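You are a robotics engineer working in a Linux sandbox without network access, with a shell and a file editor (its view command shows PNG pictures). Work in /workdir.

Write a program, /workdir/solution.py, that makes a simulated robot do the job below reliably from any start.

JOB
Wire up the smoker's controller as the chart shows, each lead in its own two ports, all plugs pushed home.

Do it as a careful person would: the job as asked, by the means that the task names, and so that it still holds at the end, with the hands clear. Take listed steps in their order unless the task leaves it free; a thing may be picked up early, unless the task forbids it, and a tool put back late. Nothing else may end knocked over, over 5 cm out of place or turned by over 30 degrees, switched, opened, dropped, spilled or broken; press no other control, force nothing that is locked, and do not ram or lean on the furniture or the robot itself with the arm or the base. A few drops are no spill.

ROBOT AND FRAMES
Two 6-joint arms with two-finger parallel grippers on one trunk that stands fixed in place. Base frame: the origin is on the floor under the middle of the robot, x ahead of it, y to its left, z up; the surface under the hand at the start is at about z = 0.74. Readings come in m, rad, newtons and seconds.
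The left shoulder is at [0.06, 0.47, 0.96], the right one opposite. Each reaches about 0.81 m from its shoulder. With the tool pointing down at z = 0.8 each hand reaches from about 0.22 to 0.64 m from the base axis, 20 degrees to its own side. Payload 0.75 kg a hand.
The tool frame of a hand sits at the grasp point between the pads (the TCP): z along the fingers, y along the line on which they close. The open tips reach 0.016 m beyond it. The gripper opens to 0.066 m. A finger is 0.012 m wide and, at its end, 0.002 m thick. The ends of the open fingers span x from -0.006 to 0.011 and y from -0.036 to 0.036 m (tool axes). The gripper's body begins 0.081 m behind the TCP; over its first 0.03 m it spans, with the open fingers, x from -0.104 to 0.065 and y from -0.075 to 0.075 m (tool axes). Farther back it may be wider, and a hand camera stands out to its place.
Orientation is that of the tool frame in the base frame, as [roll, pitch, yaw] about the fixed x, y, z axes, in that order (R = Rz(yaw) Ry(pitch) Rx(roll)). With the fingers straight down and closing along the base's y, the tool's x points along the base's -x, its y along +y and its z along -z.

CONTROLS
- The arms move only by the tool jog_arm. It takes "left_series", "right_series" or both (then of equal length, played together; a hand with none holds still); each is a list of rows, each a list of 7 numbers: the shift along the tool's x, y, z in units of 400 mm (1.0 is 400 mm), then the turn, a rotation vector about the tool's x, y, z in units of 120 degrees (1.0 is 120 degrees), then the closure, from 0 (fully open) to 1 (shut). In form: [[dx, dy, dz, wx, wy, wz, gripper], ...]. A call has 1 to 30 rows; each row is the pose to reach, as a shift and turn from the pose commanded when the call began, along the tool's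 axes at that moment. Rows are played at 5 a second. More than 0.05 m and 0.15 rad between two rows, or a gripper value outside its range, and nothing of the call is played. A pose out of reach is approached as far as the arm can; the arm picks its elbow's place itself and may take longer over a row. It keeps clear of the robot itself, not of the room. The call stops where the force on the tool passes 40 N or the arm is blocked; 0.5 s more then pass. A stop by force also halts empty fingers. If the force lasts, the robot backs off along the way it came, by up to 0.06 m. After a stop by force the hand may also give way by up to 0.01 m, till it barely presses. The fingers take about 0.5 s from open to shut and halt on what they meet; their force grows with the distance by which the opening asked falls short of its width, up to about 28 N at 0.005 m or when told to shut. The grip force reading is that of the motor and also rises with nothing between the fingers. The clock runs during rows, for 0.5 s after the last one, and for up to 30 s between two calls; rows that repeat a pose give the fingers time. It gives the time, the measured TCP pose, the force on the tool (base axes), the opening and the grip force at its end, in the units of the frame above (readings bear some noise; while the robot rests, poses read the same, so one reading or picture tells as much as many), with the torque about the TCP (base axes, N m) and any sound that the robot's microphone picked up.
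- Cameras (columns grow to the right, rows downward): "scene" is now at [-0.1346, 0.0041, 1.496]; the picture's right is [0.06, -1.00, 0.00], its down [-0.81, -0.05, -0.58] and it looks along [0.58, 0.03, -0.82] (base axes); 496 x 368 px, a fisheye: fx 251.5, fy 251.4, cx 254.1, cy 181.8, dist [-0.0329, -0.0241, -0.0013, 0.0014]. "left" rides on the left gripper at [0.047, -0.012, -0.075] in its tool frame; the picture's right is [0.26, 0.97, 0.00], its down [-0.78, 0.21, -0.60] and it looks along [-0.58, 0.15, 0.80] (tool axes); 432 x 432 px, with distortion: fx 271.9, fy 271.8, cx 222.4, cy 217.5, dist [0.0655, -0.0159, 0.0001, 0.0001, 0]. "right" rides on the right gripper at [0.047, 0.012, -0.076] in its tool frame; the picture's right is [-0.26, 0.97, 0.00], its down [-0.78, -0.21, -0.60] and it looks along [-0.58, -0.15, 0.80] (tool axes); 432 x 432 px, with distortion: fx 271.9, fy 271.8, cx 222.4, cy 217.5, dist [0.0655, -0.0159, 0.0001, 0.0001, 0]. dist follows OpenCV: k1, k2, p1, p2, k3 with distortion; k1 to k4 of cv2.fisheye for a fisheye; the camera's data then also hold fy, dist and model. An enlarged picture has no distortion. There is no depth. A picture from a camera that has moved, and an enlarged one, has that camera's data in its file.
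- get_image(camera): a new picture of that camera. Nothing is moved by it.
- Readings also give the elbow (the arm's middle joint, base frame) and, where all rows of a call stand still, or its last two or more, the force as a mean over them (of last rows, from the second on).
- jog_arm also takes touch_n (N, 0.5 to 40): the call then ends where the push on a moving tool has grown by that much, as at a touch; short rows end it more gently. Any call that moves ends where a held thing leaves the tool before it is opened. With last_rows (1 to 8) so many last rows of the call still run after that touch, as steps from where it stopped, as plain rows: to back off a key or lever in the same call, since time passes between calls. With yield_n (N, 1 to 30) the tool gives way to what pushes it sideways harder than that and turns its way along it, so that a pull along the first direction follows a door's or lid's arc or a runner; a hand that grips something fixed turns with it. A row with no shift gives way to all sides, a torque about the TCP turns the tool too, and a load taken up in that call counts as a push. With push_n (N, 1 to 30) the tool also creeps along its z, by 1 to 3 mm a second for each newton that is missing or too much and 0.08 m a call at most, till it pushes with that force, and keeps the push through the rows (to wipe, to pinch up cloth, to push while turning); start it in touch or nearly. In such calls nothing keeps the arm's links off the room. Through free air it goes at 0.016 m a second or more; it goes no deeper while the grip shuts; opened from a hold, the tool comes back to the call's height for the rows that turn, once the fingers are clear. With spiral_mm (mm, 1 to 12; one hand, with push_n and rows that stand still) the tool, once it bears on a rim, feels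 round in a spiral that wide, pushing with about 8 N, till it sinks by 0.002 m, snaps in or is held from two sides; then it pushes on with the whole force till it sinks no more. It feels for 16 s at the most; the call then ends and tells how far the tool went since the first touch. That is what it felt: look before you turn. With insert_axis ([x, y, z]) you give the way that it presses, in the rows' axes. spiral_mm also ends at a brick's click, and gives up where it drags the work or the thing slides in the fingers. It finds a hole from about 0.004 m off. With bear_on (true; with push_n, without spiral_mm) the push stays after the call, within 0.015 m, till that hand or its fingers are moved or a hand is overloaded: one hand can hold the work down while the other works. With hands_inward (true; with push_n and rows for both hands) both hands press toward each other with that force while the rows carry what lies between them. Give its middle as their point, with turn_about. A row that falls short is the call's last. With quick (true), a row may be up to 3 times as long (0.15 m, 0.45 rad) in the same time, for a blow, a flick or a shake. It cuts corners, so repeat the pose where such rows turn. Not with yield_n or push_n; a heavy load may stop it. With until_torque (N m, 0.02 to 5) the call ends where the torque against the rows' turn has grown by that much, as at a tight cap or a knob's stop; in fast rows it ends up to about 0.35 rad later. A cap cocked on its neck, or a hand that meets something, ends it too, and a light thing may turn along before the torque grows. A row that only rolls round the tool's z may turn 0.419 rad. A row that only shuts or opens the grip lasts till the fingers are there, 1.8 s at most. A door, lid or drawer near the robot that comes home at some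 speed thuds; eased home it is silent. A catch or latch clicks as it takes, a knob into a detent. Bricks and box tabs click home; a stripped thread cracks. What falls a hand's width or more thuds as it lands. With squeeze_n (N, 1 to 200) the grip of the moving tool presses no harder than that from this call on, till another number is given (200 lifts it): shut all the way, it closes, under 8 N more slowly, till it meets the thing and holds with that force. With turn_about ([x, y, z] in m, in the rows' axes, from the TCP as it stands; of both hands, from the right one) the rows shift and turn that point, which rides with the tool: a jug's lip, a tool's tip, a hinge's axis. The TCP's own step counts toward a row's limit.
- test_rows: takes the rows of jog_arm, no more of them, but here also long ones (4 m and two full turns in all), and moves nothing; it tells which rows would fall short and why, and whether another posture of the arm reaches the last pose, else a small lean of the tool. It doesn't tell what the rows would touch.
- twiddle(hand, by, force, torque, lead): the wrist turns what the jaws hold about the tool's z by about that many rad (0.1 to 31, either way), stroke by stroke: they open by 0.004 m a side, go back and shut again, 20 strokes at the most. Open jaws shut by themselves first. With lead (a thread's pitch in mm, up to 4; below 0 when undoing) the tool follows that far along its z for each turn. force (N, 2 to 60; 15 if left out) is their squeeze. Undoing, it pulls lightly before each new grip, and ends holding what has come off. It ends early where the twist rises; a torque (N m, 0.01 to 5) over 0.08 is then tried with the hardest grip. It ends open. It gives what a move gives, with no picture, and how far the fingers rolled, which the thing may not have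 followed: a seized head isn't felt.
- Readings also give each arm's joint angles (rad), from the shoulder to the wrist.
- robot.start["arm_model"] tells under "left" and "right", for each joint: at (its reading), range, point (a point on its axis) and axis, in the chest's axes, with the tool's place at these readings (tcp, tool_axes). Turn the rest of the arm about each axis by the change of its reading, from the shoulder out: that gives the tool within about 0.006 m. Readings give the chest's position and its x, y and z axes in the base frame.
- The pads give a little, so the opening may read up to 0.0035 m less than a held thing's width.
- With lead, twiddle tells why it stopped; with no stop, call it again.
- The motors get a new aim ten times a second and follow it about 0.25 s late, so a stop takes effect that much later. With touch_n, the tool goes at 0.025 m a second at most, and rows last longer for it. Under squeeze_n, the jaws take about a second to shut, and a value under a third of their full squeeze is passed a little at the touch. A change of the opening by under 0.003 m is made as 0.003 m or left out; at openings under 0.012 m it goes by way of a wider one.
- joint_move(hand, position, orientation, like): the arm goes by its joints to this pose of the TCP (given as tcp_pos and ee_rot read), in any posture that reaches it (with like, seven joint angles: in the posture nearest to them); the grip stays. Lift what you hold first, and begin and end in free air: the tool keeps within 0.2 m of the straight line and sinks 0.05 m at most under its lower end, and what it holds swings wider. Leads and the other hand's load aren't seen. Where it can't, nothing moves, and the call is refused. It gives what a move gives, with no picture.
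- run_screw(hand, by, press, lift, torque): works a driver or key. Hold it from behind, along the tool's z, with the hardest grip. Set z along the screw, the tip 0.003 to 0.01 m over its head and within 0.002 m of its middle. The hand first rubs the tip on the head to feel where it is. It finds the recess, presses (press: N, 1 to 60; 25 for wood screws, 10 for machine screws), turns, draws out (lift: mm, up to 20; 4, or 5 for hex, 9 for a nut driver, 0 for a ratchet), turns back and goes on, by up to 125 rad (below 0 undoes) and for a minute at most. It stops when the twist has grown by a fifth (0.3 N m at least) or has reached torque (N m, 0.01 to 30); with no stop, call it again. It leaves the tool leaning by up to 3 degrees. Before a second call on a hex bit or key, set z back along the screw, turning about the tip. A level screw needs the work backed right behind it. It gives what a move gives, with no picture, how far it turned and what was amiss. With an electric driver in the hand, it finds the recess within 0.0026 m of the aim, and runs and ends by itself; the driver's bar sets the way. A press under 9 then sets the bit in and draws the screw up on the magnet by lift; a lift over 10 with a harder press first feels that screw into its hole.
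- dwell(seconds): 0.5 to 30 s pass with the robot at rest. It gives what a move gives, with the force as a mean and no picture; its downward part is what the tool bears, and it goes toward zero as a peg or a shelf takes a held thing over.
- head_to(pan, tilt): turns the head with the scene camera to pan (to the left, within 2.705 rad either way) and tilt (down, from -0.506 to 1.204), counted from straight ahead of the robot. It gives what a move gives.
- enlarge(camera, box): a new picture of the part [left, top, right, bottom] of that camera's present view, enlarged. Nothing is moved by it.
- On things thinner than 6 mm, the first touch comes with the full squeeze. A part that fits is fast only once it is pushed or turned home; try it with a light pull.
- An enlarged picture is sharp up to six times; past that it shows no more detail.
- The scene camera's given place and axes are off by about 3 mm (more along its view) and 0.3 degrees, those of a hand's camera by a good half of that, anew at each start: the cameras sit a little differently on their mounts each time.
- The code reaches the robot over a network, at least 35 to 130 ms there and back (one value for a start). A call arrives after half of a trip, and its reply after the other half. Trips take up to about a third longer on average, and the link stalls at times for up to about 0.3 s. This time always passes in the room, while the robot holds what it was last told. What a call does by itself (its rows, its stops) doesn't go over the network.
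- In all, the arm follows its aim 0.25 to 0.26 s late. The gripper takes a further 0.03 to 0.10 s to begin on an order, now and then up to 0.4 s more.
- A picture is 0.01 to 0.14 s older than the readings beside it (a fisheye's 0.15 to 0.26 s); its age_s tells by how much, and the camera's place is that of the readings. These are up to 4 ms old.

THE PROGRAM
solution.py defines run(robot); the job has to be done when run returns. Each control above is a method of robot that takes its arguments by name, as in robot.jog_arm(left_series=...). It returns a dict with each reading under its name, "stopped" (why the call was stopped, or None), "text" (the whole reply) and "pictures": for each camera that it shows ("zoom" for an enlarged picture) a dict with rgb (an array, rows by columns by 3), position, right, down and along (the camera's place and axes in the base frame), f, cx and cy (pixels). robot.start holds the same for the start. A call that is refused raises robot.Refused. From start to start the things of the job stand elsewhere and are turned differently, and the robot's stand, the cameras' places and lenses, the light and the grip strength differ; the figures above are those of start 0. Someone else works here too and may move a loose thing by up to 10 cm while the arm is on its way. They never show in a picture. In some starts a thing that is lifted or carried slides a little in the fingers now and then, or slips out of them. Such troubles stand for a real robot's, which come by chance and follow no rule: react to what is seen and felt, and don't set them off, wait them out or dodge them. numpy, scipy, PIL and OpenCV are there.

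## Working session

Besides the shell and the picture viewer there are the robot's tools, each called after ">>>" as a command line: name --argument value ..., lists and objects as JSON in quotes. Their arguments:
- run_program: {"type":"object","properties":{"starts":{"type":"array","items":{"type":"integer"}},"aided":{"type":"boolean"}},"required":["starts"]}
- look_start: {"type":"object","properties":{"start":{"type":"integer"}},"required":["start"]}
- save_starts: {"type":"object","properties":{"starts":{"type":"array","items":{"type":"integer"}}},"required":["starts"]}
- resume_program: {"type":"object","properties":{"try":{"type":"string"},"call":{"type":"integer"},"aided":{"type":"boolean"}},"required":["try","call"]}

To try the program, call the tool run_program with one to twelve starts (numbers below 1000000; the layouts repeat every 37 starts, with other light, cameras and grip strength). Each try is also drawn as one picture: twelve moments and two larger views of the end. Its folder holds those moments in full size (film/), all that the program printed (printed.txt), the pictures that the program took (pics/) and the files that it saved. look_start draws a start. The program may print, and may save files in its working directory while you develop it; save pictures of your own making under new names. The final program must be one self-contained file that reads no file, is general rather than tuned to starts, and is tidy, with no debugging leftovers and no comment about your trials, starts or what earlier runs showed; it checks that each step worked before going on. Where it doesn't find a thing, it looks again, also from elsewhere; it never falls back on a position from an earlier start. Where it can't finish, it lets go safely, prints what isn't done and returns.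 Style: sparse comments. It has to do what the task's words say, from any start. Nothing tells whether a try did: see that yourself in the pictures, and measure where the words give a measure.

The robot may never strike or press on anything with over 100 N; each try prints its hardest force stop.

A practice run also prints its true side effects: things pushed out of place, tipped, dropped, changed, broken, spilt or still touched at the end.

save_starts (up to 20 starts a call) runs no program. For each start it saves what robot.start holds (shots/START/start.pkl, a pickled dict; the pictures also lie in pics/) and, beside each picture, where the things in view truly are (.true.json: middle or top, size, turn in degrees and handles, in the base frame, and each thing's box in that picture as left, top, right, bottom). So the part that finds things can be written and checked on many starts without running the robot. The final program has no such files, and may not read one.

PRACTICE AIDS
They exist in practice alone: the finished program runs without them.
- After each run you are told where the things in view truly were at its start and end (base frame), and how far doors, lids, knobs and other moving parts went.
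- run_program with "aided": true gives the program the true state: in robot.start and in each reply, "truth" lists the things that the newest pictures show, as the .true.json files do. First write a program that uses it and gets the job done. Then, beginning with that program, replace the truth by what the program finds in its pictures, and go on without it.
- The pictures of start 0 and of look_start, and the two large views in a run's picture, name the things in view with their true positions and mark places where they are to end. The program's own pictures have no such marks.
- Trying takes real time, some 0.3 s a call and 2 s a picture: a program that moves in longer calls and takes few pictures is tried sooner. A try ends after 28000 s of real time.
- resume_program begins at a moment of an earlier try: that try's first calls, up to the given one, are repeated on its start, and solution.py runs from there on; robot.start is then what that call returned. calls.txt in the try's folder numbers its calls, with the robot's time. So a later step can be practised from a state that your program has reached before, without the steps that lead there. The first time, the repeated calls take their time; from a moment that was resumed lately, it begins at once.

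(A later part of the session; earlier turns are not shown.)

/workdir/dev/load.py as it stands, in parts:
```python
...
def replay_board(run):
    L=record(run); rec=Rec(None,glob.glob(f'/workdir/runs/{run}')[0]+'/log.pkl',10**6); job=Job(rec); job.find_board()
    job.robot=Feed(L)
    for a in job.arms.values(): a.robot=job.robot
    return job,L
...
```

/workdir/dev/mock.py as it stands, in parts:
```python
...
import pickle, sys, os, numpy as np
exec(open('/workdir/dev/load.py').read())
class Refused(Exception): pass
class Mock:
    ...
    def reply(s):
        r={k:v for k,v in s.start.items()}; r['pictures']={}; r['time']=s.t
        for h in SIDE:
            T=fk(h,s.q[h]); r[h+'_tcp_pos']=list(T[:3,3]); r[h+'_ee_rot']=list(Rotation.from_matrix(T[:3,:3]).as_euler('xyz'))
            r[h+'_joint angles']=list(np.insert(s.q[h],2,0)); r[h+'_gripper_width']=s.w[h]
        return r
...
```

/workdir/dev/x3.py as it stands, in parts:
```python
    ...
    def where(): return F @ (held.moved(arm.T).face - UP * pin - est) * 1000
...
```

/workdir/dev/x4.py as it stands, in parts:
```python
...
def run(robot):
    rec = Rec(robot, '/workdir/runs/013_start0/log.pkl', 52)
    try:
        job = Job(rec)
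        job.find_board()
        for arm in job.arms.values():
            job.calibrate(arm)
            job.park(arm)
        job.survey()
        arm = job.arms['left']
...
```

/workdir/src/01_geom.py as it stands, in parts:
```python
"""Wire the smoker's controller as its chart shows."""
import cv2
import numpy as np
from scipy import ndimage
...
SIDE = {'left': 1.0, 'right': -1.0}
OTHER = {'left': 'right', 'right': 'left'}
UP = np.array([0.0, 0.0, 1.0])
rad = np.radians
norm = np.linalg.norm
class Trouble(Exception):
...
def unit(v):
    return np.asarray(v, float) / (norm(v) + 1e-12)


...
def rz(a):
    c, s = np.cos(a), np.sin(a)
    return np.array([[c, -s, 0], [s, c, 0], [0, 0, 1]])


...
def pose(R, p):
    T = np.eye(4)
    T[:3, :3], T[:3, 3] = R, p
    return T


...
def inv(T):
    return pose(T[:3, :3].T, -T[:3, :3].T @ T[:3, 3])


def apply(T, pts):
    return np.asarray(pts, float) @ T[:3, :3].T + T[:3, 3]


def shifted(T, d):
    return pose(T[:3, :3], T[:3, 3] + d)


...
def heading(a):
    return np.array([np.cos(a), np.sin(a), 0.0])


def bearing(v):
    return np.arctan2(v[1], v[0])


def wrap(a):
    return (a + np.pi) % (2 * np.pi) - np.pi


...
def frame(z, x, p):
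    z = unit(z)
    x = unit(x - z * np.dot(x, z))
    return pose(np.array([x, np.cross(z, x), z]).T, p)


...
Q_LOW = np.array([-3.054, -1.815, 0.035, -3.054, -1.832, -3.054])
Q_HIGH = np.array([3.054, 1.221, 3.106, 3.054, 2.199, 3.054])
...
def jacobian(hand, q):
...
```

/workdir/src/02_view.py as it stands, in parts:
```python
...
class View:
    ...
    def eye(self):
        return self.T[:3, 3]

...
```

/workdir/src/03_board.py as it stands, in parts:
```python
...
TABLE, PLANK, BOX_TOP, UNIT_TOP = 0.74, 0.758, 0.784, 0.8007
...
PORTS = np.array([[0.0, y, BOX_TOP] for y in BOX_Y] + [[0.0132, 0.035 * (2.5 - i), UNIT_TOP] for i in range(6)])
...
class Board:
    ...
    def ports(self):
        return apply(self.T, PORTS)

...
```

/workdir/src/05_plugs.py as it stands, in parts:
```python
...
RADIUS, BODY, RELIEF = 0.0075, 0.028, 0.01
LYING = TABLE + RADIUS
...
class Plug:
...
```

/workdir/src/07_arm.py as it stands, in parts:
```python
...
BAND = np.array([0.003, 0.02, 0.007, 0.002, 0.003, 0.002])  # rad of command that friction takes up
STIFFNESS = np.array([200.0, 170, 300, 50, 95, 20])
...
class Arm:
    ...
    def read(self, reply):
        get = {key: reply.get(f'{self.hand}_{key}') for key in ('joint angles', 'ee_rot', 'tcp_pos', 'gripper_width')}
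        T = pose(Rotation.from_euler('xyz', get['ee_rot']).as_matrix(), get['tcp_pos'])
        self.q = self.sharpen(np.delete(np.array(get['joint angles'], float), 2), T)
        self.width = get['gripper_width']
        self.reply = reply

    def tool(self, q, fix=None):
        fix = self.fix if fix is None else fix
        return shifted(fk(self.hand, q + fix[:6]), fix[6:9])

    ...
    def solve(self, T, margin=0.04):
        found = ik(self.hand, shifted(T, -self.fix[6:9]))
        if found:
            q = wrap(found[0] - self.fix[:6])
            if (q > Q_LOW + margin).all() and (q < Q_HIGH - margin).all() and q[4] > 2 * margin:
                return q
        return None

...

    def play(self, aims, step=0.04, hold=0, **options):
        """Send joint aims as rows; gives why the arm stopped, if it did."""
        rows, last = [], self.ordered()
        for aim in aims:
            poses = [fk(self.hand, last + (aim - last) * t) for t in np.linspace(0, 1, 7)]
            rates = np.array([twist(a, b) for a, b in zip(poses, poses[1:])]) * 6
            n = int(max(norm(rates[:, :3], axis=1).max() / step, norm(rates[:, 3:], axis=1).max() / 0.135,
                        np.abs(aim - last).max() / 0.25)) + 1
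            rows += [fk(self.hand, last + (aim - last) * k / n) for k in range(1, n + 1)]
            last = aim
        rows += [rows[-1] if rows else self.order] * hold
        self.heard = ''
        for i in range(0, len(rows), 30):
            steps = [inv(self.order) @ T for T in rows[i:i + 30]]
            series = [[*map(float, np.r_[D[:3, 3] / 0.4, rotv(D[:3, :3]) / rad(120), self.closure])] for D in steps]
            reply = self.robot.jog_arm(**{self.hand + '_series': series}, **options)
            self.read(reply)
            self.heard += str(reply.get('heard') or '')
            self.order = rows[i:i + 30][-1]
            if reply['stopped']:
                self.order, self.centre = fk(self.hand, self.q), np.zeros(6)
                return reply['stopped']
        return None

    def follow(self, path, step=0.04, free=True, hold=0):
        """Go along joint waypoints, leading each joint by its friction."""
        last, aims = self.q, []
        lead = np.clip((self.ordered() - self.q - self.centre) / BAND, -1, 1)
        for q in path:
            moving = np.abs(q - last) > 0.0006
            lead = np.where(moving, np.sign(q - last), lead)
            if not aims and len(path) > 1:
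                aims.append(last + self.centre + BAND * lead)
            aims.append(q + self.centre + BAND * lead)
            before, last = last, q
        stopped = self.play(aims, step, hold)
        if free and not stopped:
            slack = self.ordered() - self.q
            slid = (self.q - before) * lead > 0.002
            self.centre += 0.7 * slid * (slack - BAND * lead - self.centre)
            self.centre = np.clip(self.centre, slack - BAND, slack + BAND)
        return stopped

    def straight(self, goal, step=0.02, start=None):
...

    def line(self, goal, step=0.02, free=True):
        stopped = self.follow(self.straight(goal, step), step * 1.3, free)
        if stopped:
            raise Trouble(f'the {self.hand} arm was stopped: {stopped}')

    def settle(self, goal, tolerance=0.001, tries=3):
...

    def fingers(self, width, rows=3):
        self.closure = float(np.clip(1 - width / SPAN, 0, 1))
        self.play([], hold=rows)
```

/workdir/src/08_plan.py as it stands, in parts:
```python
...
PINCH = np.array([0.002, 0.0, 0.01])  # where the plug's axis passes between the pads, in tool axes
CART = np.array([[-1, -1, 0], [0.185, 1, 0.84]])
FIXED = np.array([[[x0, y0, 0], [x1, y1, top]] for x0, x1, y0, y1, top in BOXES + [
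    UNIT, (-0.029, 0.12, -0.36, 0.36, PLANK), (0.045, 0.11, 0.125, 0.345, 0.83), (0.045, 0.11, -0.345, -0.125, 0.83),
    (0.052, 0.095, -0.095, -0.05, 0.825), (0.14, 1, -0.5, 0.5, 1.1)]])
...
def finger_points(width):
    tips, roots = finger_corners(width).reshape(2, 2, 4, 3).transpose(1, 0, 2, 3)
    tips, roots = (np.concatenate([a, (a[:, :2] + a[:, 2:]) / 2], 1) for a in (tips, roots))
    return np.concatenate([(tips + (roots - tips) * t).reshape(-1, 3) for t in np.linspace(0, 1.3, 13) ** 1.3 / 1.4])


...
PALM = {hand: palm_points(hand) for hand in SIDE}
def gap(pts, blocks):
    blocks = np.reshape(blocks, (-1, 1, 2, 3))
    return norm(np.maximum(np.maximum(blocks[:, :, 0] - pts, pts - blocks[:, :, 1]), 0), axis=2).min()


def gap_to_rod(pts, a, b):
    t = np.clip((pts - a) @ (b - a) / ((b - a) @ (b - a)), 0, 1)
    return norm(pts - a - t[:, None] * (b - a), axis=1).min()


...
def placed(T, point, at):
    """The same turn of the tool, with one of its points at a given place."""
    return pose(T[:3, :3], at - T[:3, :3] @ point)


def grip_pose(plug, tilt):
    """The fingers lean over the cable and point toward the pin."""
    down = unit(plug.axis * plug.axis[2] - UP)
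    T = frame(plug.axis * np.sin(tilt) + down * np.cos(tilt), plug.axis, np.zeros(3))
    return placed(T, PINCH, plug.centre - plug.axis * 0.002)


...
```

View /workdir/pics/m.png

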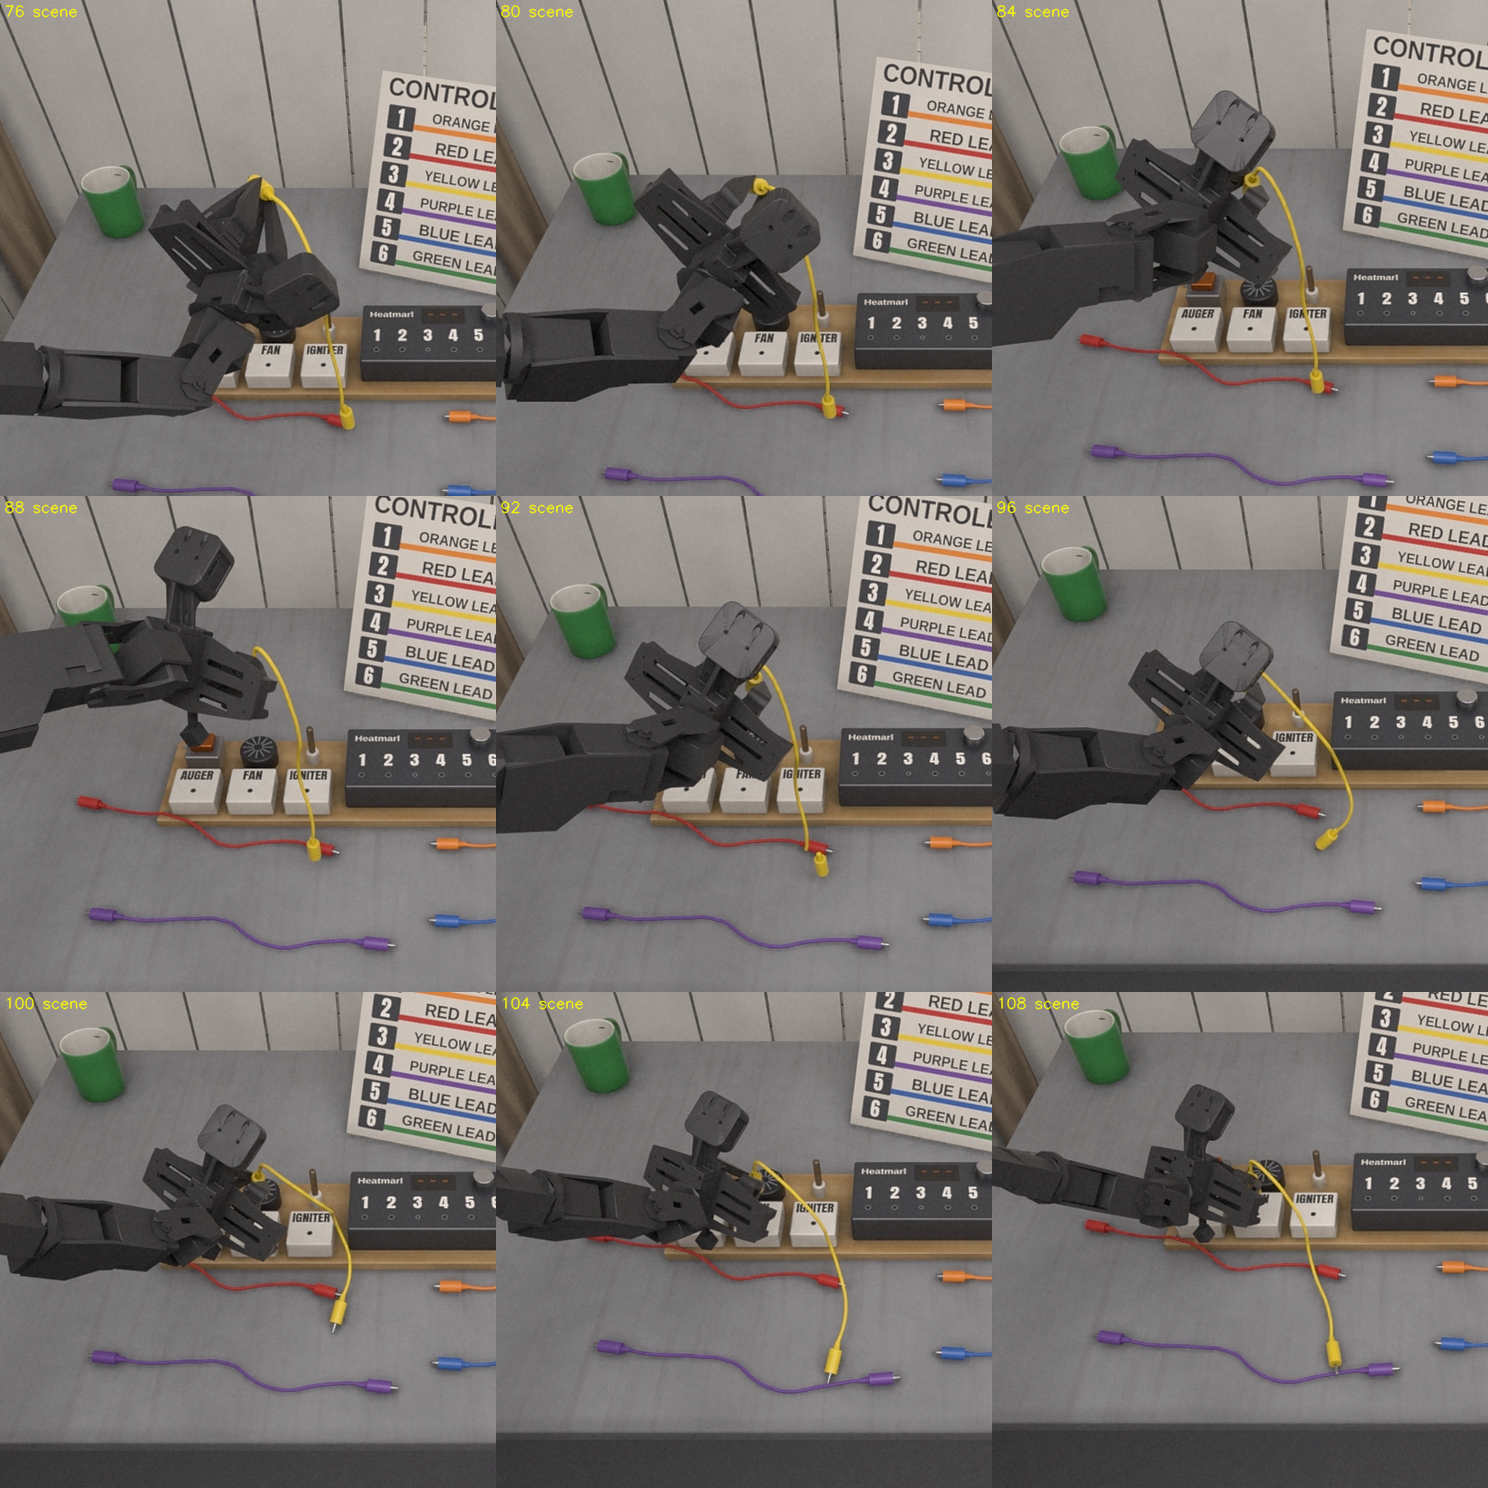

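```bash
cd /workdir && python3 - <<'E'
s=open('src/07_arm.py').read()
s=s.replace('''    def line(self, goal, step=0.02, free=True):
        stopped = self.follow(self.straight(goal, step), step * 1.3, free)
        if stopped:
            raise Trouble(f'the {self.hand} arm was stopped: {stopped}')
''','''    def sweep(self, start, point, route, goal):
        """Waypoints that take a point of the tool along a route of (place, share of the wrist's turn)."""
        q, path = start.copy(), []
        stations = [(apply(self.tool(start), point), 0), *route, (apply(self.tool(goal), point), 1)]
        for (a, s), (b, t) in zip(stations, stations[1:]):
            n = int(max(norm(b - a) / 0.028, (t - s) * np.abs(goal - start)[3:].sum() / 0.15)) + 1
            for k in np.arange(1, n + 1) / n:
                q[3:] = start[3:] + (goal - start)[3:] * (s + (t - s) * k)
                for _ in range(3):
                    at = apply(self.tool(q), point)
                    J = np.array([apply(self.tool(q + d), point) - at for d in np.eye(6)[:3] * 1e-4]).T / 1e-4
                    q[:3] += np.linalg.solve(J.T @ J + np.eye(3) * 0.001, J.T @ (a + (b - a) * k - at))
                    q[2] = np.clip(q[2], 0.6, 2.9)
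                path.append(q.copy())
        return path[:-1] + [goal]

    def line(self, goal, step=0.02, free=True):
        self.follow(self.straight(goal, step), step * 1.3, free)
''')
s=s.replace('''        """Send joint aims as rows; gives why the arm stopped, if it did."""''','''        """Send joint aims as rows."""''')
s=s.replace('''                return reply['stopped']
        return None
''','''                raise Trouble(f"the {self.hand} arm {reply['stopped']}")
''')
s=s.replace('''        stopped = self.play(aims, step, hold)
        if free and not stopped:''','''        self.play(aims, step, hold)
        if free:''')
s=s.replace('''            self.centre = np.clip(self.centre, slack - BAND, slack + BAND)
        return stopped
''','''            self.centre = np.clip(self.centre, slack - BAND, slack + BAND)
''')
s=s.replace("def play(self, aims, step=0.04, hold=0, **options):","def play(self, aims, step=0.04, hold=0):").replace("series}, **options)","series})")
s=s.replace('''    def fingers(self, width, rows=3):''','''    def press(self, goal, point, force):
        """Aim beyond a pose by as much as gives this force at a point of the tool."""
        lever = self.T[:3, :3] @ point
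        give = jacobian(self.hand, self.q).T @ np.r_[force, np.cross(lever, force)] / STIFFNESS
        self.play([self.straight(goal)[-1] + self.centre + give + BAND * np.clip(give / 0.002, -1, 1)], 0.01, 2)

    def relax(self):
        self.play([self.q + self.centre], 0.02, 1)

    def fingers(self, width, rows=3):''')
open('src/07_arm.py','w').write(s)

s=open('src/08_plan.py').read()
s=s[:s.index('def grip_pose')]+'''def grip_pose(plug, tilt, yaw=0.0):
    """The fingers lean over the cable and point toward the pin."""
    axis = rz(yaw) @ plug.axis
    down = unit(axis * axis[2] - UP)
    return placed(frame(axis * np.sin(tilt) + down * np.cos(tilt), axis, np.zeros(3)), PINCH, plug.centre - plug.axis * 0.002)


def gripped(colour, tilt):
    axis = np.array([np.cos(tilt), 0, np.sin(tilt)])
    return Plug(colour, PINCH + axis * 0.002, axis)


def upright(held, azimuth, face):
    """The tool pose that stands the held plug, pin down, with its face at a given place."""
    R = frame(-UP, heading(azimuth), np.zeros(3)) @ inv(frame(held.axis, UP, np.zeros(3)))
    return placed(R, held.face, face)


class Room:
    def __init__(self, board):
        self.board, self.seated = board, {}

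    def clearance(self, hand, T, width):
        """The gaps of the hand's body and of its fingers to the fixed things and seated plugs."""
        gaps = []
        for pts in (apply(T, PALM[hand]), apply(T, finger_points(width))):
            local = self.board.local(pts)
            plugs = [gap_to_rod(local, PORTS[i], PORTS[i] + UP * (BODY - 0.003)) - RADIUS for i in self.seated]
            gaps.append(min(gap(local, FIXED), gap(pts, CART), *plugs))
        return min(gaps[0], apply(T, PALM[hand])[:, 2].min() - TABLE), gaps[1]

    def margin(self, arm, q, width, arches=False):
        T = arm.tool(q)
        least = min(*self.clearance(arm.hand, T, width), T[2, 3] - TABLE - 0.016)
        if arches and self.seated:
            least = min(least, gap(self.board.local(apply(T, np.vstack([PALM[arm.hand], finger_points(width)]))), ARCHES))
        return least

    def passable(self, arm, path, width, least, arches=False):
        least = min(least, *(0.8 * self.margin(arm, q, width, arches) for q in (path[0], path[-1])))
        return all(self.margin(arm, qa + (qb - qa) * t, width, arches) >= least for qa, qb in zip(path, path[1:])
                   for t in np.linspace(0, 1, int(np.abs(qb - qa).max() / 0.1) + 2)[1:])

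    def travel(self, arm, goal, least=0.02):
        """Move by the joints, over the top of things where the direct way is too close."""
        for arches in (True, False):
            for lift in (0, 0.15, 0.3, 0.5, 0.7):
                back = np.array([0, lift, 0, 0, 0, 0])
                path = [arm.q, arm.q - back, goal - back, goal] if lift else [arm.q, goal]
                if self.passable(arm, path, arm.width, least, arches) and (not arches or self.passable(arm, path, arm.width, least)):
                    return arm.follow(path[1:])
        raise Trouble(f'the {arm.hand} arm finds no free way')


# Choosing what to do next

TILTS = rad([40, 32, 24])
YAWS = rad([0, 15, -15, 30, -30, 45, -45])
AZIMUTHS = rad(np.arange(-60, 61, 10))
LAYS = np.pi + rad(np.arange(-70, 71, 10))
SPRING = 0.213  # how far from its port a lead pushes its free plug
RELEASE = 0.024
NEVER = 50.0

Grip = namedtuple('Grip', 'cost arm plug tilt yaw opening')
Move = namedtuple('Move', 'cost grip port azimuth lay')


def ramp(value, fine, bad):
    return max(0.0, (value - fine) / (bad - fine)) ** 2


def cheapest(options):
    return min((option for option in options if option.cost < NEVER), key=lambda option: option.cost, default=None)


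def strain(arm, T):
    q = arm.solve(T, 0.07)
    if q is None or q[2] < 0.6:
        return NEVER
    return ramp(q[2], 1.0, 0.65) + ramp(q[4], 0.42, 0.22) + ramp(np.minimum(q - Q_LOW, Q_HIGH - q).min(), 0.3, 0.1)


class Planner:
    """Weighs the ways to take a plug and to seat it, for the room as it is now."""

    def __init__(self, job):
        self.job, self.room, self.arms, self.ports = job, job.room, list(job.arms.values()), job.board.ports
        self.known = {}

    def crowding(self, arm, T, width):
        body, fingers = self.room.clearance(arm.hand, T, width)
        return NEVER if body < 0.004 or fingers < 0.0005 else ramp(body, 0.02, 0.008) + ramp(fingers, 0.006, 0.002)

    def clutter(self, plug, yaw, opening, reach):
        """How much the other leads lie in the way of the fingertips."""
        pts = np.vstack([pts for colour, pts in self.job.strands.items() if colour != plug.colour] + [UP * 9])
        ahead, aside = ((pts - plug.centre) @ rz(bearing(plug.axis) + yaw))[:, :2].T
        off = np.hypot(np.maximum(np.abs(ahead + 0.003) - 0.009, 0), np.maximum(np.abs(aside) - opening / 2 - 0.003, 0))
        return ramp(off.min(), reach, 0)

    def grip(self, arm, plug, tilt, foreseen=False):
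        best = Grip(NEVER, arm, plug, tilt, 0.0, 0.0)
        for yaw in YAWS[:5] if foreseen else YAWS:
            T = grip_pose(plug, tilt, yaw)
            base = (yaw / rad(28)) ** 2 + ramp(tilt, rad(40), rad(24)) + self.job.setbacks(arm, plug, tilt, yaw)
            if base < best.cost:
                base += strain(arm, T) + strain(arm, shifted(T, UP * 0.08))
            for room, risk in ((0.0095, 0), (0.004, 0.6))[:1 if foreseen else 2]:
                opening = 2 * (RADIUS / np.cos(yaw) + 0.005 * abs(np.tan(yaw)) + room)
                if base + risk < best.cost:
                    clutter = 2 * self.clutter(plug, yaw, opening, 0.03) if foreseen else 3 * self.clutter(plug, yaw, opening, 0.007)
                    cost = base + risk + clutter + self.crowding(arm, T, opening)
                    best = min(best, Grip(cost, arm, plug, tilt, yaw, opening), key=lambda grip: grip.cost)
        return best

    def stance(self, arm, held, port, azimuth):
        T = upright(held, azimuth, self.ports[port])
        cost = strain(arm, T) + strain(arm, shifted(T, UP * 0.06 - heading(azimuth) * 0.02)) + 0.5 * azimuth ** 2
        return cost + self.crowding(arm, T, RELEASE) if cost < NEVER else NEVER

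    def stances(self, arm, tilt, port):
        key = arm.hand, tilt, port
        if key not in self.known:
            self.known[key] = np.array([self.stance(arm, gripped(None, tilt), port, az) for az in AZIMUTHS])
        return self.known[key]

    def second(self, plug, port, foreseen=False):
        """The best way to bring the free plug of a lead that has one end in."""
        moves = []
        for arm in self.arms:
            for tilt in TILTS:
                costs = self.stances(arm, tilt, port)
                if costs.min() < min([NEVER] + [move.cost for move in moves]):
                    grip = self.grip(arm, plug, tilt, foreseen)
                    moves.append(Move(grip.cost + costs.min(), grip, port, AZIMUTHS[costs.argmin()], None))
        return cheapest(moves)

    def outlook(self, colour, port, other):
        """The cost of the second end, for each direction in which the free plug may be laid."""
        if (colour, port) not in self.known:
            costs = []
            for lay in LAYS:
                plug = Plug(colour, (self.ports[port] + heading(lay) * SPRING) * [1, 1, 0] + UP * LYING, heading(lay))
                move = self.second(plug, other, True)
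                costs.append(min(move.cost, 14) if move else 14)
            costs = np.convolve(np.pad(costs, 1, constant_values=14), [0.25, 0.5, 0.25], 'valid')
            self.known[colour, port] = costs + [ramp(abs(lay - np.pi), rad(40), rad(60)) for lay in LAYS]
        return self.known[colour, port]

    def first(self, grip):
        """The best port for this grip, and the way to lay the lead's other end."""
        colour, moves = grip.plug.colour, []
        apart = np.abs(wrap(LAYS[None, :] - AZIMUTHS[:, None] - np.pi))
        draped = np.where(apart < rad(25), NEVER, np.clip((rad(60) - apart) / rad(22), 0, None) ** 2)
        for port, other in (self.job.wiring[colour], self.job.wiring[colour][::-1]):
            stances = self.stances(grip.arm, grip.tilt, port)
            if grip.cost + stances.min() < NEVER:
                costs = stances[:, None] + draped + self.outlook(colour, port, other)
                i, j = np.unravel_index(costs.argmin(), costs.shape)
                moves.append(Move(grip.cost + costs[i, j], grip, port, AZIMUTHS[i], LAYS[j]))
        return cheapest(moves)

    def resting_place(self, arm, held, taker):
        """Where to lay a held plug so that the taker gets a good grip; gives the cost and the tool's pose."""
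        front, places = self.ports[0, 0], []
        side = -SIDE[arm.hand]
        for x in front - np.array([0.11, 0.15, 0.19]):
            for y in side * np.arange(-0.15, 0.26, 0.04):
                for turn in rad([70, 90, 110]) * side:
                    plug = Plug(held.colour, [x, y, LYING], heading(turn))
                    tail = plug.centre - plug.axis * 0.33
                    T = grip_pose(plug, np.arcsin(held.axis[2]))
                    cost = strain(arm, T) + strain(taker, T) + ramp(abs(tail[0] - front + 0.15), 0.04, 0.08)
                    if cost < min([NEVER] + [cost for cost, _ in places]):
                        cost += self.crowding(arm, T, 0.034) + 3 * self.clutter(plug, 0, 0.034, 0.025)
                        places.append((cost, placed(T, held.centre, plug.centre)))
        return min(places, key=lambda place: place[0], default=(NEVER, None))

    def loose_lead(self, colour, plugs):
        grips = [self.grip(arm, plug, tilt) for arm in self.arms for plug in plugs for tilt in TILTS]
        moves = [self.first(grip) for grip in grips]
        for arm in self.arms:
            taker = self.job.arms[OTHER[arm.hand]]
            grip = cheapest(grip for grip in grips if grip.arm is arm)
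            if grip and min([NEVER] + [move.cost - grip.cost for move in moves if move]) > 3:
                onward = cheapest(filter(None, (self.first(Grip(ramp(tilt, rad(40), rad(24)), taker, grip.plug, tilt, 0, 0)) for tilt in TILTS)))
                if onward:
                    cost = grip.cost + 3 + self.resting_place(arm, gripped(colour, grip.tilt), taker)[0] + onward.cost
                    moves.append(Move(cost, grip, None, None, None))
        return cheapest(filter(None, moves))
'''
s=s.replace("CART = np.array([[-1, -1, 0], [0.185, 1, 0.84]])","CART = np.array([[-1, -1, 0], [0.185, 1, 0.84]])\nARCHES = np.array([[-0.03, -0.33, 0], [0.1, 0.33, 0.91]])")
open('src/08_plan.py','w').write(s)
s=open('src/01_geom.py').read()
s=s.replace('import cv2\n','from collections import namedtuple\n\nimport cv2\n')
open('src/01_geom.py','w').write(s)
E
cat > dev/t.py <<'E'
exec(open('/workdir/dev/load.py').read())
job,L=replay_board('013_start0')
job.wiring={'orange': [1, 6], 'red': [0, 7], 'yellow': [3, 8], 'purple': [2, 9], 'blue': [5, 10], 'green': [4, 11]}
job.strands={}; job.setbacks=lambda *a:0
for x0,y0 in ((0.506,-0.04),(0.508,0.01),(0.455,-0.09),(0.455,0.01),(0.553,-0.142),(0.553,0.01),(0.553,0.1)):
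    job.board.T=pose(np.eye(3),[x0,y0,0])
    print('board',x0,y0)
    for colour in job.wiring:
        out=[]
        for full in (0,1):
            job.room.seated={i:c for c,w in job.wiring.items() for i in w if full and c!=colour}
            P=Planner(job); t0=time.time()
            for arm in P.arms:
                m=cheapest(filter(None,(P.first(Grip(ramp(t,rad(40),rad(24)),arm,gripped(colour,t),t,0,0)) for t in TILTS)))
                if m:
                    plug=Plug(colour,(P.ports[m.port]+heading(m.lay)*SPRING)*[1,1,0]+UP*LYING,heading(m.lay))
                    n=P.second(plug,sum(job.wiring[colour])-m.port,True)
                    out.append(f"{arm.hand[0]}{m.cost:5.1f} p{m.port:<2d} t{np.degrees(m.grip.tilt):.0f} a{np.degrees(m.azimuth):+3.0f} u{np.degrees(m.lay)-180:+3.0f}"+(f">{n.grip.arm.hand[0]}{np.degrees(n.grip.tilt):.0f}/{np.degrees(n.grip.yaw):+3.0f}/{np.degrees(n.azimuth):+3.0f}" if n else '>none       '))
                else: out.append(' '*36)
        print(f'{colour:7s}',' | '.join(out),f'{time.time()-t0:.1f}s')
E
python3 dev/t.py
```

```text
board 0.506 -0.04
orange  l  0.3 p1  t40 a+40 u-20>l40/ +0/ +0 | r  0.7 p6  t40 a+30 u-30>l32/-15/ +0 | l  0.3 p1  t40 a+40 u-20>l40/ +0/ +0 | r  0.8 p6  t40 a+20 u-40>l32/-15/ +0 0.3s
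red     l  0.3 p0  t40 a+20 u-40>l32/ +0/-10 | r  0.8 p7  t40 a+20 u-40>l32/-15/ +0 | l  0.3 p0  t40 a+20 u-40>l32/ +0/-10 | r  1.0 p7  t40 a+20 u-40>l32/-15/ +0 0.3s
yellow  l  0.7 p8  t40 a-20 u+40>r32/+15/ +0 | r  0.3 p3  t40 a-40 u+20>r40/ +0/ +0 | l  0.8 p8  t40 a-20 u+40>r32/+15/ +0 | r  0.3 p3  t40 a-40 u+20>r40/ +0/ +0 0.3s
purple  l  0.5 p2  t40 a+20 u-40>l40/-15/-30 | r  2.2 p2  t40 a+50 u-10>l40/ +0/-30 | l  0.8 p2  t40 a+30 u-30>l32/ +0/-20 | r  2.7 p9  t40 a+10 u-50>l24/-15/ +0 0.4s
blue    l  1.1 p10 t40 a-40 u+20>r32/ +0/-10 | r  0.3 p5  t40 a-20 u+40>r32/ +0/ +0 | l  2.5 p10 t40 a-30 u+30>r40/+15/-10 | r  0.3 p5  t40 a-20 u+40>r32/ +0/ +0 0.3s
green   l  3.7 p11 t32 a-60 u +0>r40/ +0/ +0 | r  0.3 p4  t40 a-40 u+20>r40/ +0/ +0 |                                      | r  0.3 p4  t40 a-40 u+20>r40/ +0/ +0 0.3s
board 0.508 0.01
orange  l  0.3 p1  t40 a+40 u-20>l40/ +0/ +0 | r  1.4 p6  t40 a+40 u-20>l32/ +0/ +0 | l  0.3 p1  t40 a+40 u-20>l40/ +0/ +0 | r  2.8 p6  t32 a+30 u-30>l40/-15/ +0 0.3s
red     l  0.3 p0  t40 a+20 u-40>l32/ +0/ +0 | r  0.7 p7  t40 a+30 u-30>l32/-15/+10 | l  0.3 p0  t40 a+20 u-40>l32/ +0/ +0 | r  1.2 p7  t40 a+20 u-40>l32/-15/+10 0.3s
yellow  l  1.4 p8  t40 a-20 u+40>r24/ +0/ +0 | r  0.4 p3  t40 a-40 u+20>r40/ +0/+20 | l  1.5 p8  t40 a-20 u+40>r24/ +0/ +0 | r  0.5 p3  t40 a-40 u+20>r40/ +0/+10 0.3s
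purple  l  0.4 p2  t40 a+40 u-20>l40/ +0/-10 | r  1.1 p9  t40 a+20 u-40>l24/ +0/ +0 | l  0.4 p2  t40 a+40 u-20>l40/ +0/-10 | r  1.2 p9  t40 a+20 u-40>l24/ +0/ +0 0.3s
blue    l  0.7 p10 t40 a-30 u+30>r32/+15/-10 | r  0.3 p5  t40 a-20 u+40>r32/ +0/ +0 | l  0.8 p10 t40 a-20 u+40>r32/+15/-10 | r  0.3 p5  t40 a-20 u+40>r32/ +0/ +0 0.3s
green   l  0.9 p11 t40 a-40 u+20>r32/ +0/ +0 | r  0.3 p4  t40 a-40 u+20>r40/ +0/ +0 | l  1.7 p11 t32 a-20 u+40>r40/+15/ +0 | r  0.3 p4  t40 a-40 u+20>r40/ +0/ +0 0.3s
board 0.455 -0.09
orange  l  0.3 p1  t40 a+40 u-20>l40/ +0/ +0 | r  0.6 p6  t40 a+20 u-40>l32/-15/ +0 | l  0.3 p1  t40 a+40 u-20>l40/ +0/ +0 | r  0.7 p6  t40 a+20 u-40>l32/-15/ +0 0.4s
red     l  0.3 p0  t40 a+20 u-40>l32/ +0/-10 | r  1.0 p7  t40 a+20 u-40>l32/-15/ +0 | l  0.3 p0  t40 a+20 u-40>l32/ +0/-10 | r  1.1 p7  t40 a+10 u-50>l32/-15/ +0 0.3s
yellow  l  0.5 p8  t40 a-30 u+30>r40/+15/ +0 | r  0.3 p3  t40 a-40 u+20>r40/ +0/ +0 | l  0.7 p8  t40 a-20 u+40>r40/+15/ +0 | r  0.3 p3  t40 a-40 u+20>r40/ +0/ +0 0.3s
purple  l  0.7 p2  t40 a+20 u-40>l40/-15/-40 | r  0.6 p9  t40 a-30 u+30>r40/+15/+20 | l  1.2 p2  t40 a-20 u+40>r24/ +0/ +0 | r  0.7 p9  t40 a-20 u+40>r40/+15/+20 0.5s
blue    l  1.7 p10 t40 a-50 u+10>r40/ +0/-20 | r  0.3 p5  t40 a-20 u+40>r32/ +0/ +0 | l  4.6 p10 t24 a-30 u+30>r40/+15/-20 | r  0.3 p5  t40 a-20 u+40>r32/ +0/ +0 0.3s
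green                                        | r  0.3 p4  t40 a-40 u+20>r40/ +0/ +0 |                                      | r  0.3 p4  t40 a-40 u+20>r40/ +0/ +0 0.3s
board 0.455 0.01
orange  l  0.3 p1  t40 a+40 u-20>l40/ +0/ +0 | r  0.6 p6  t40 a+30 u-30>l40/-15/ +0 | l  0.3 p1  t40 a+40 u-20>l40/ +0/ +0 | r  1.3 p6  t32 a+20 u-40>l40/-15/ +0 0.3s
red     l  0.3 p0  t40 a+20 u-40>l32/ +0/ +0 | r  0.5 p7  t40 a+30 u-30>l40/-15/ +0 | l  0.3 p0  t40 a+20 u-40>l32/ +0/ +0 | r  0.6 p7  t40 a+20 u-40>l40/-15/ +0 0.3s
yellow  l  0.8 p8  t40 a-20 u+40>r32/+15/ +0 | r  0.3 p3  t40 a-40 u+20>r40/ +0/+10 | l  0.9 p8  t40 a-20 u+40>r32/+15/ +0 | r  0.3 p3  t40 a-40 u+20>r40/ +0/+10 0.4s
purple  l  0.3 p2  t40 a+40 u-20>l40/ +0/ +0 | r  0.6 p9  t40 a+20 u-40>l32/-15/ +0 | l  0.3 p2  t40 a+40 u-20>l40/ +0/ +0 | r  0.8 p9  t40 a+20 u-40>l32/-15/ +0 0.3s
blue    l  0.5 p10 t40 a-30 u+30>r40/+15/ +0 | r  0.3 p5  t40 a-20 u+40>r32/ +0/ +0 | l  0.6 p10 t40 a-20 u+40>r40/+15/ +0 | r  0.3 p5  t40 a-20 u+40>r32/ +0/ +0 0.3s
green   l  0.5 p11 t40 a-30 u+30>r40/+15/ +0 | r  0.3 p4  t40 a-40 u+20>r40/ +0/ +0 | l  0.7 p11 t40 a-20 u+40>r40/+15/ +0 | r  0.3 p4  t40 a-40 u+20>r40/ +0/ +0 0.3s
board 0.553 -0.142
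orange  l  1.5 p1  t40 a+20 u-40>l32/-15/-30 | r  4.6 p1  t32 a+40 u-20>l32/ +0/-30 | l  1.5 p1  t40 a+20 u-40>l32/-15/-30 | r  4.6 p1  t32 a+40 u-20>l32/ +0/-30 0.3s
red     l  3.3 p0  t40 a+20 u-40>l32/ +0/-40 | r 14.2 p7  t40 a-10 u+40>none        | l 14.1 p0  t40 a+20 u-40>none        | r 14.2 p7  t40 a-10 u+40>none        0.1s
yellow                                       | r  0.3 p3  t40 a-40 u+20>r40/ +0/ +0 |                                      | r  0.3 p3  t40 a-40 u+20>r40/ +0/ +0 0.3s
purple  l  1.9 p2  t40 a-20 u+40>r24/ +0/ +0 | r  0.7 p9  t40 a-30 u+30>r40/+15/+20 | l  1.9 p2  t40 a-20 u+40>r24/ +0/ +0 | r  0.8 p9  t40 a-20 u+40>r40/+15/+20 0.3s
blue                                         | r  0.3 p5  t40 a-20 u+40>r32/ +0/ +0 |                                      | r  0.3 p5  t40 a-20 u+40>r32/ +0/ +0 0.3s
green                                        | r  0.3 p4  t40 a-40 u+20>r40/ +0/ +0 |                                      | r  0.3 p4  t40 a-40 u+20>r40/ +0/ +0 0.3s
board 0.553 0.01
orange  l  0.3 p1  t40 a+40 u-20>l40/ +0/ +0 |                                      | l  0.3 p1  t40 a+40 u-20>l40/ +0/ +0 |                                      0.3s
red     l  0.3 p0  t40 a+20 u-40>l32/ +0/ +0 | r  1.9 p7  t40 a+40 u-20>l32/ +0/+10 | l  0.3 p0  t40 a+20 u-40>l32/ +0/ +0 | r  3.2 p7  t32 a+30 u-40>l32/-15/+10 0.3s
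yellow  l  3.5 p8  t40 a-20 u+30>r24/-30/ +0 | r  0.6 p3  t40 a-20 u+40>r40/+15/+30 | l  3.6 p8  t40 a-20 u+30>r24/-30/ +0 | r  0.9 p3  t40 a-30 u+30>r32/ +0/+20 0.2s
purple  l  0.5 p2  t40 a+20 u-40>l40/-15/-20 | r  2.1 p9  t40 a+20 u-40>l24/ +0/ +0 | l  0.6 p2  t40 a+20 u-40>l40/-15/-20 | r  2.2 p9  t40 a+20 u-40>l24/ +0/ +0 0.3s
blue    l  1.6 p10 t40 a-30 u+40>r24/ +0/-10 | r  0.3 p5  t40 a-20 u+40>r32/ +0/+10 | l  2.1 p10 t32 a-20 u+40>r24/ +0/-10 | r  0.3 p5  t40 a-20 u+40>r32/ +0/+10 0.3s
green   l  2.6 p11 t32 a-30 u+40>r32/+15/ +0 | r  0.3 p4  t40 a-40 u+20>r40/ +0/ +0 | l  3.9 p11 t32 a-30 u+40>r32/+15/ +0 | r  0.3 p4  t40 a-40 u+20>r40/ +0/ +0 0.3s
board 0.553 0.1
orange  l  0.3 p1  t40 a-40 u+20>l40/ +0/ +0 |                                      | l  0.3 p1  t40 a-40 u+20>l40/ +0/ +0 |                                      0.3s
red     l  0.3 p0  t40 a+20 u-40>l32/ +0/ +0 |                                      | l  0.3 p0  t40 a+20 u-40>l32/ +0/ +0 |                                      0.3s
yellow  l  1.5 p8  t40 a+20 u-40>l32/-15/-30 | r  7.4 p3  t40 a+20 u-30>l24/+30/ +0 | l  1.6 p8  t40 a+20 u-40>l32/-15/-30 | r  7.4 p3  t40 a+20 u-30>l24/+30/ +0 0.2s
purple  l  0.3 p2  t40 a+40 u-20>l40/ +0/ +0 | r  3.1 p9  t32 a+60 u-20>l32/ +0/ +0 | l  0.3 p2  t40 a+40 u-20>l40/ +0/ +0 | r  4.7 p9  t24 a+30 u-30>l32/-15/ +0 0.3s
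blue    l  7.3 p10 t40 a-20 u+30>r24/-30/ +0 | r  1.1 p5  t40 a-40 u+20>r40/ +0/+30 | l  7.5 p10 t40 a-20 u+30>r24/-30/ +0 | r  1.3 p5  t40 a-20 u+40>r32/ +0/+20 0.2s
green   l  2.4 p11 t40 a-20 u+40>r24/-15/ +0 | r  0.5 p4  t40 a-20 u+40>r40/+15/+20 | l  2.5 p11 t40 a-20 u+40>r24/ +0/ +0 | r  0.5 p4  t40 a-20 u+40>r40/+15/+20 0.2s
```

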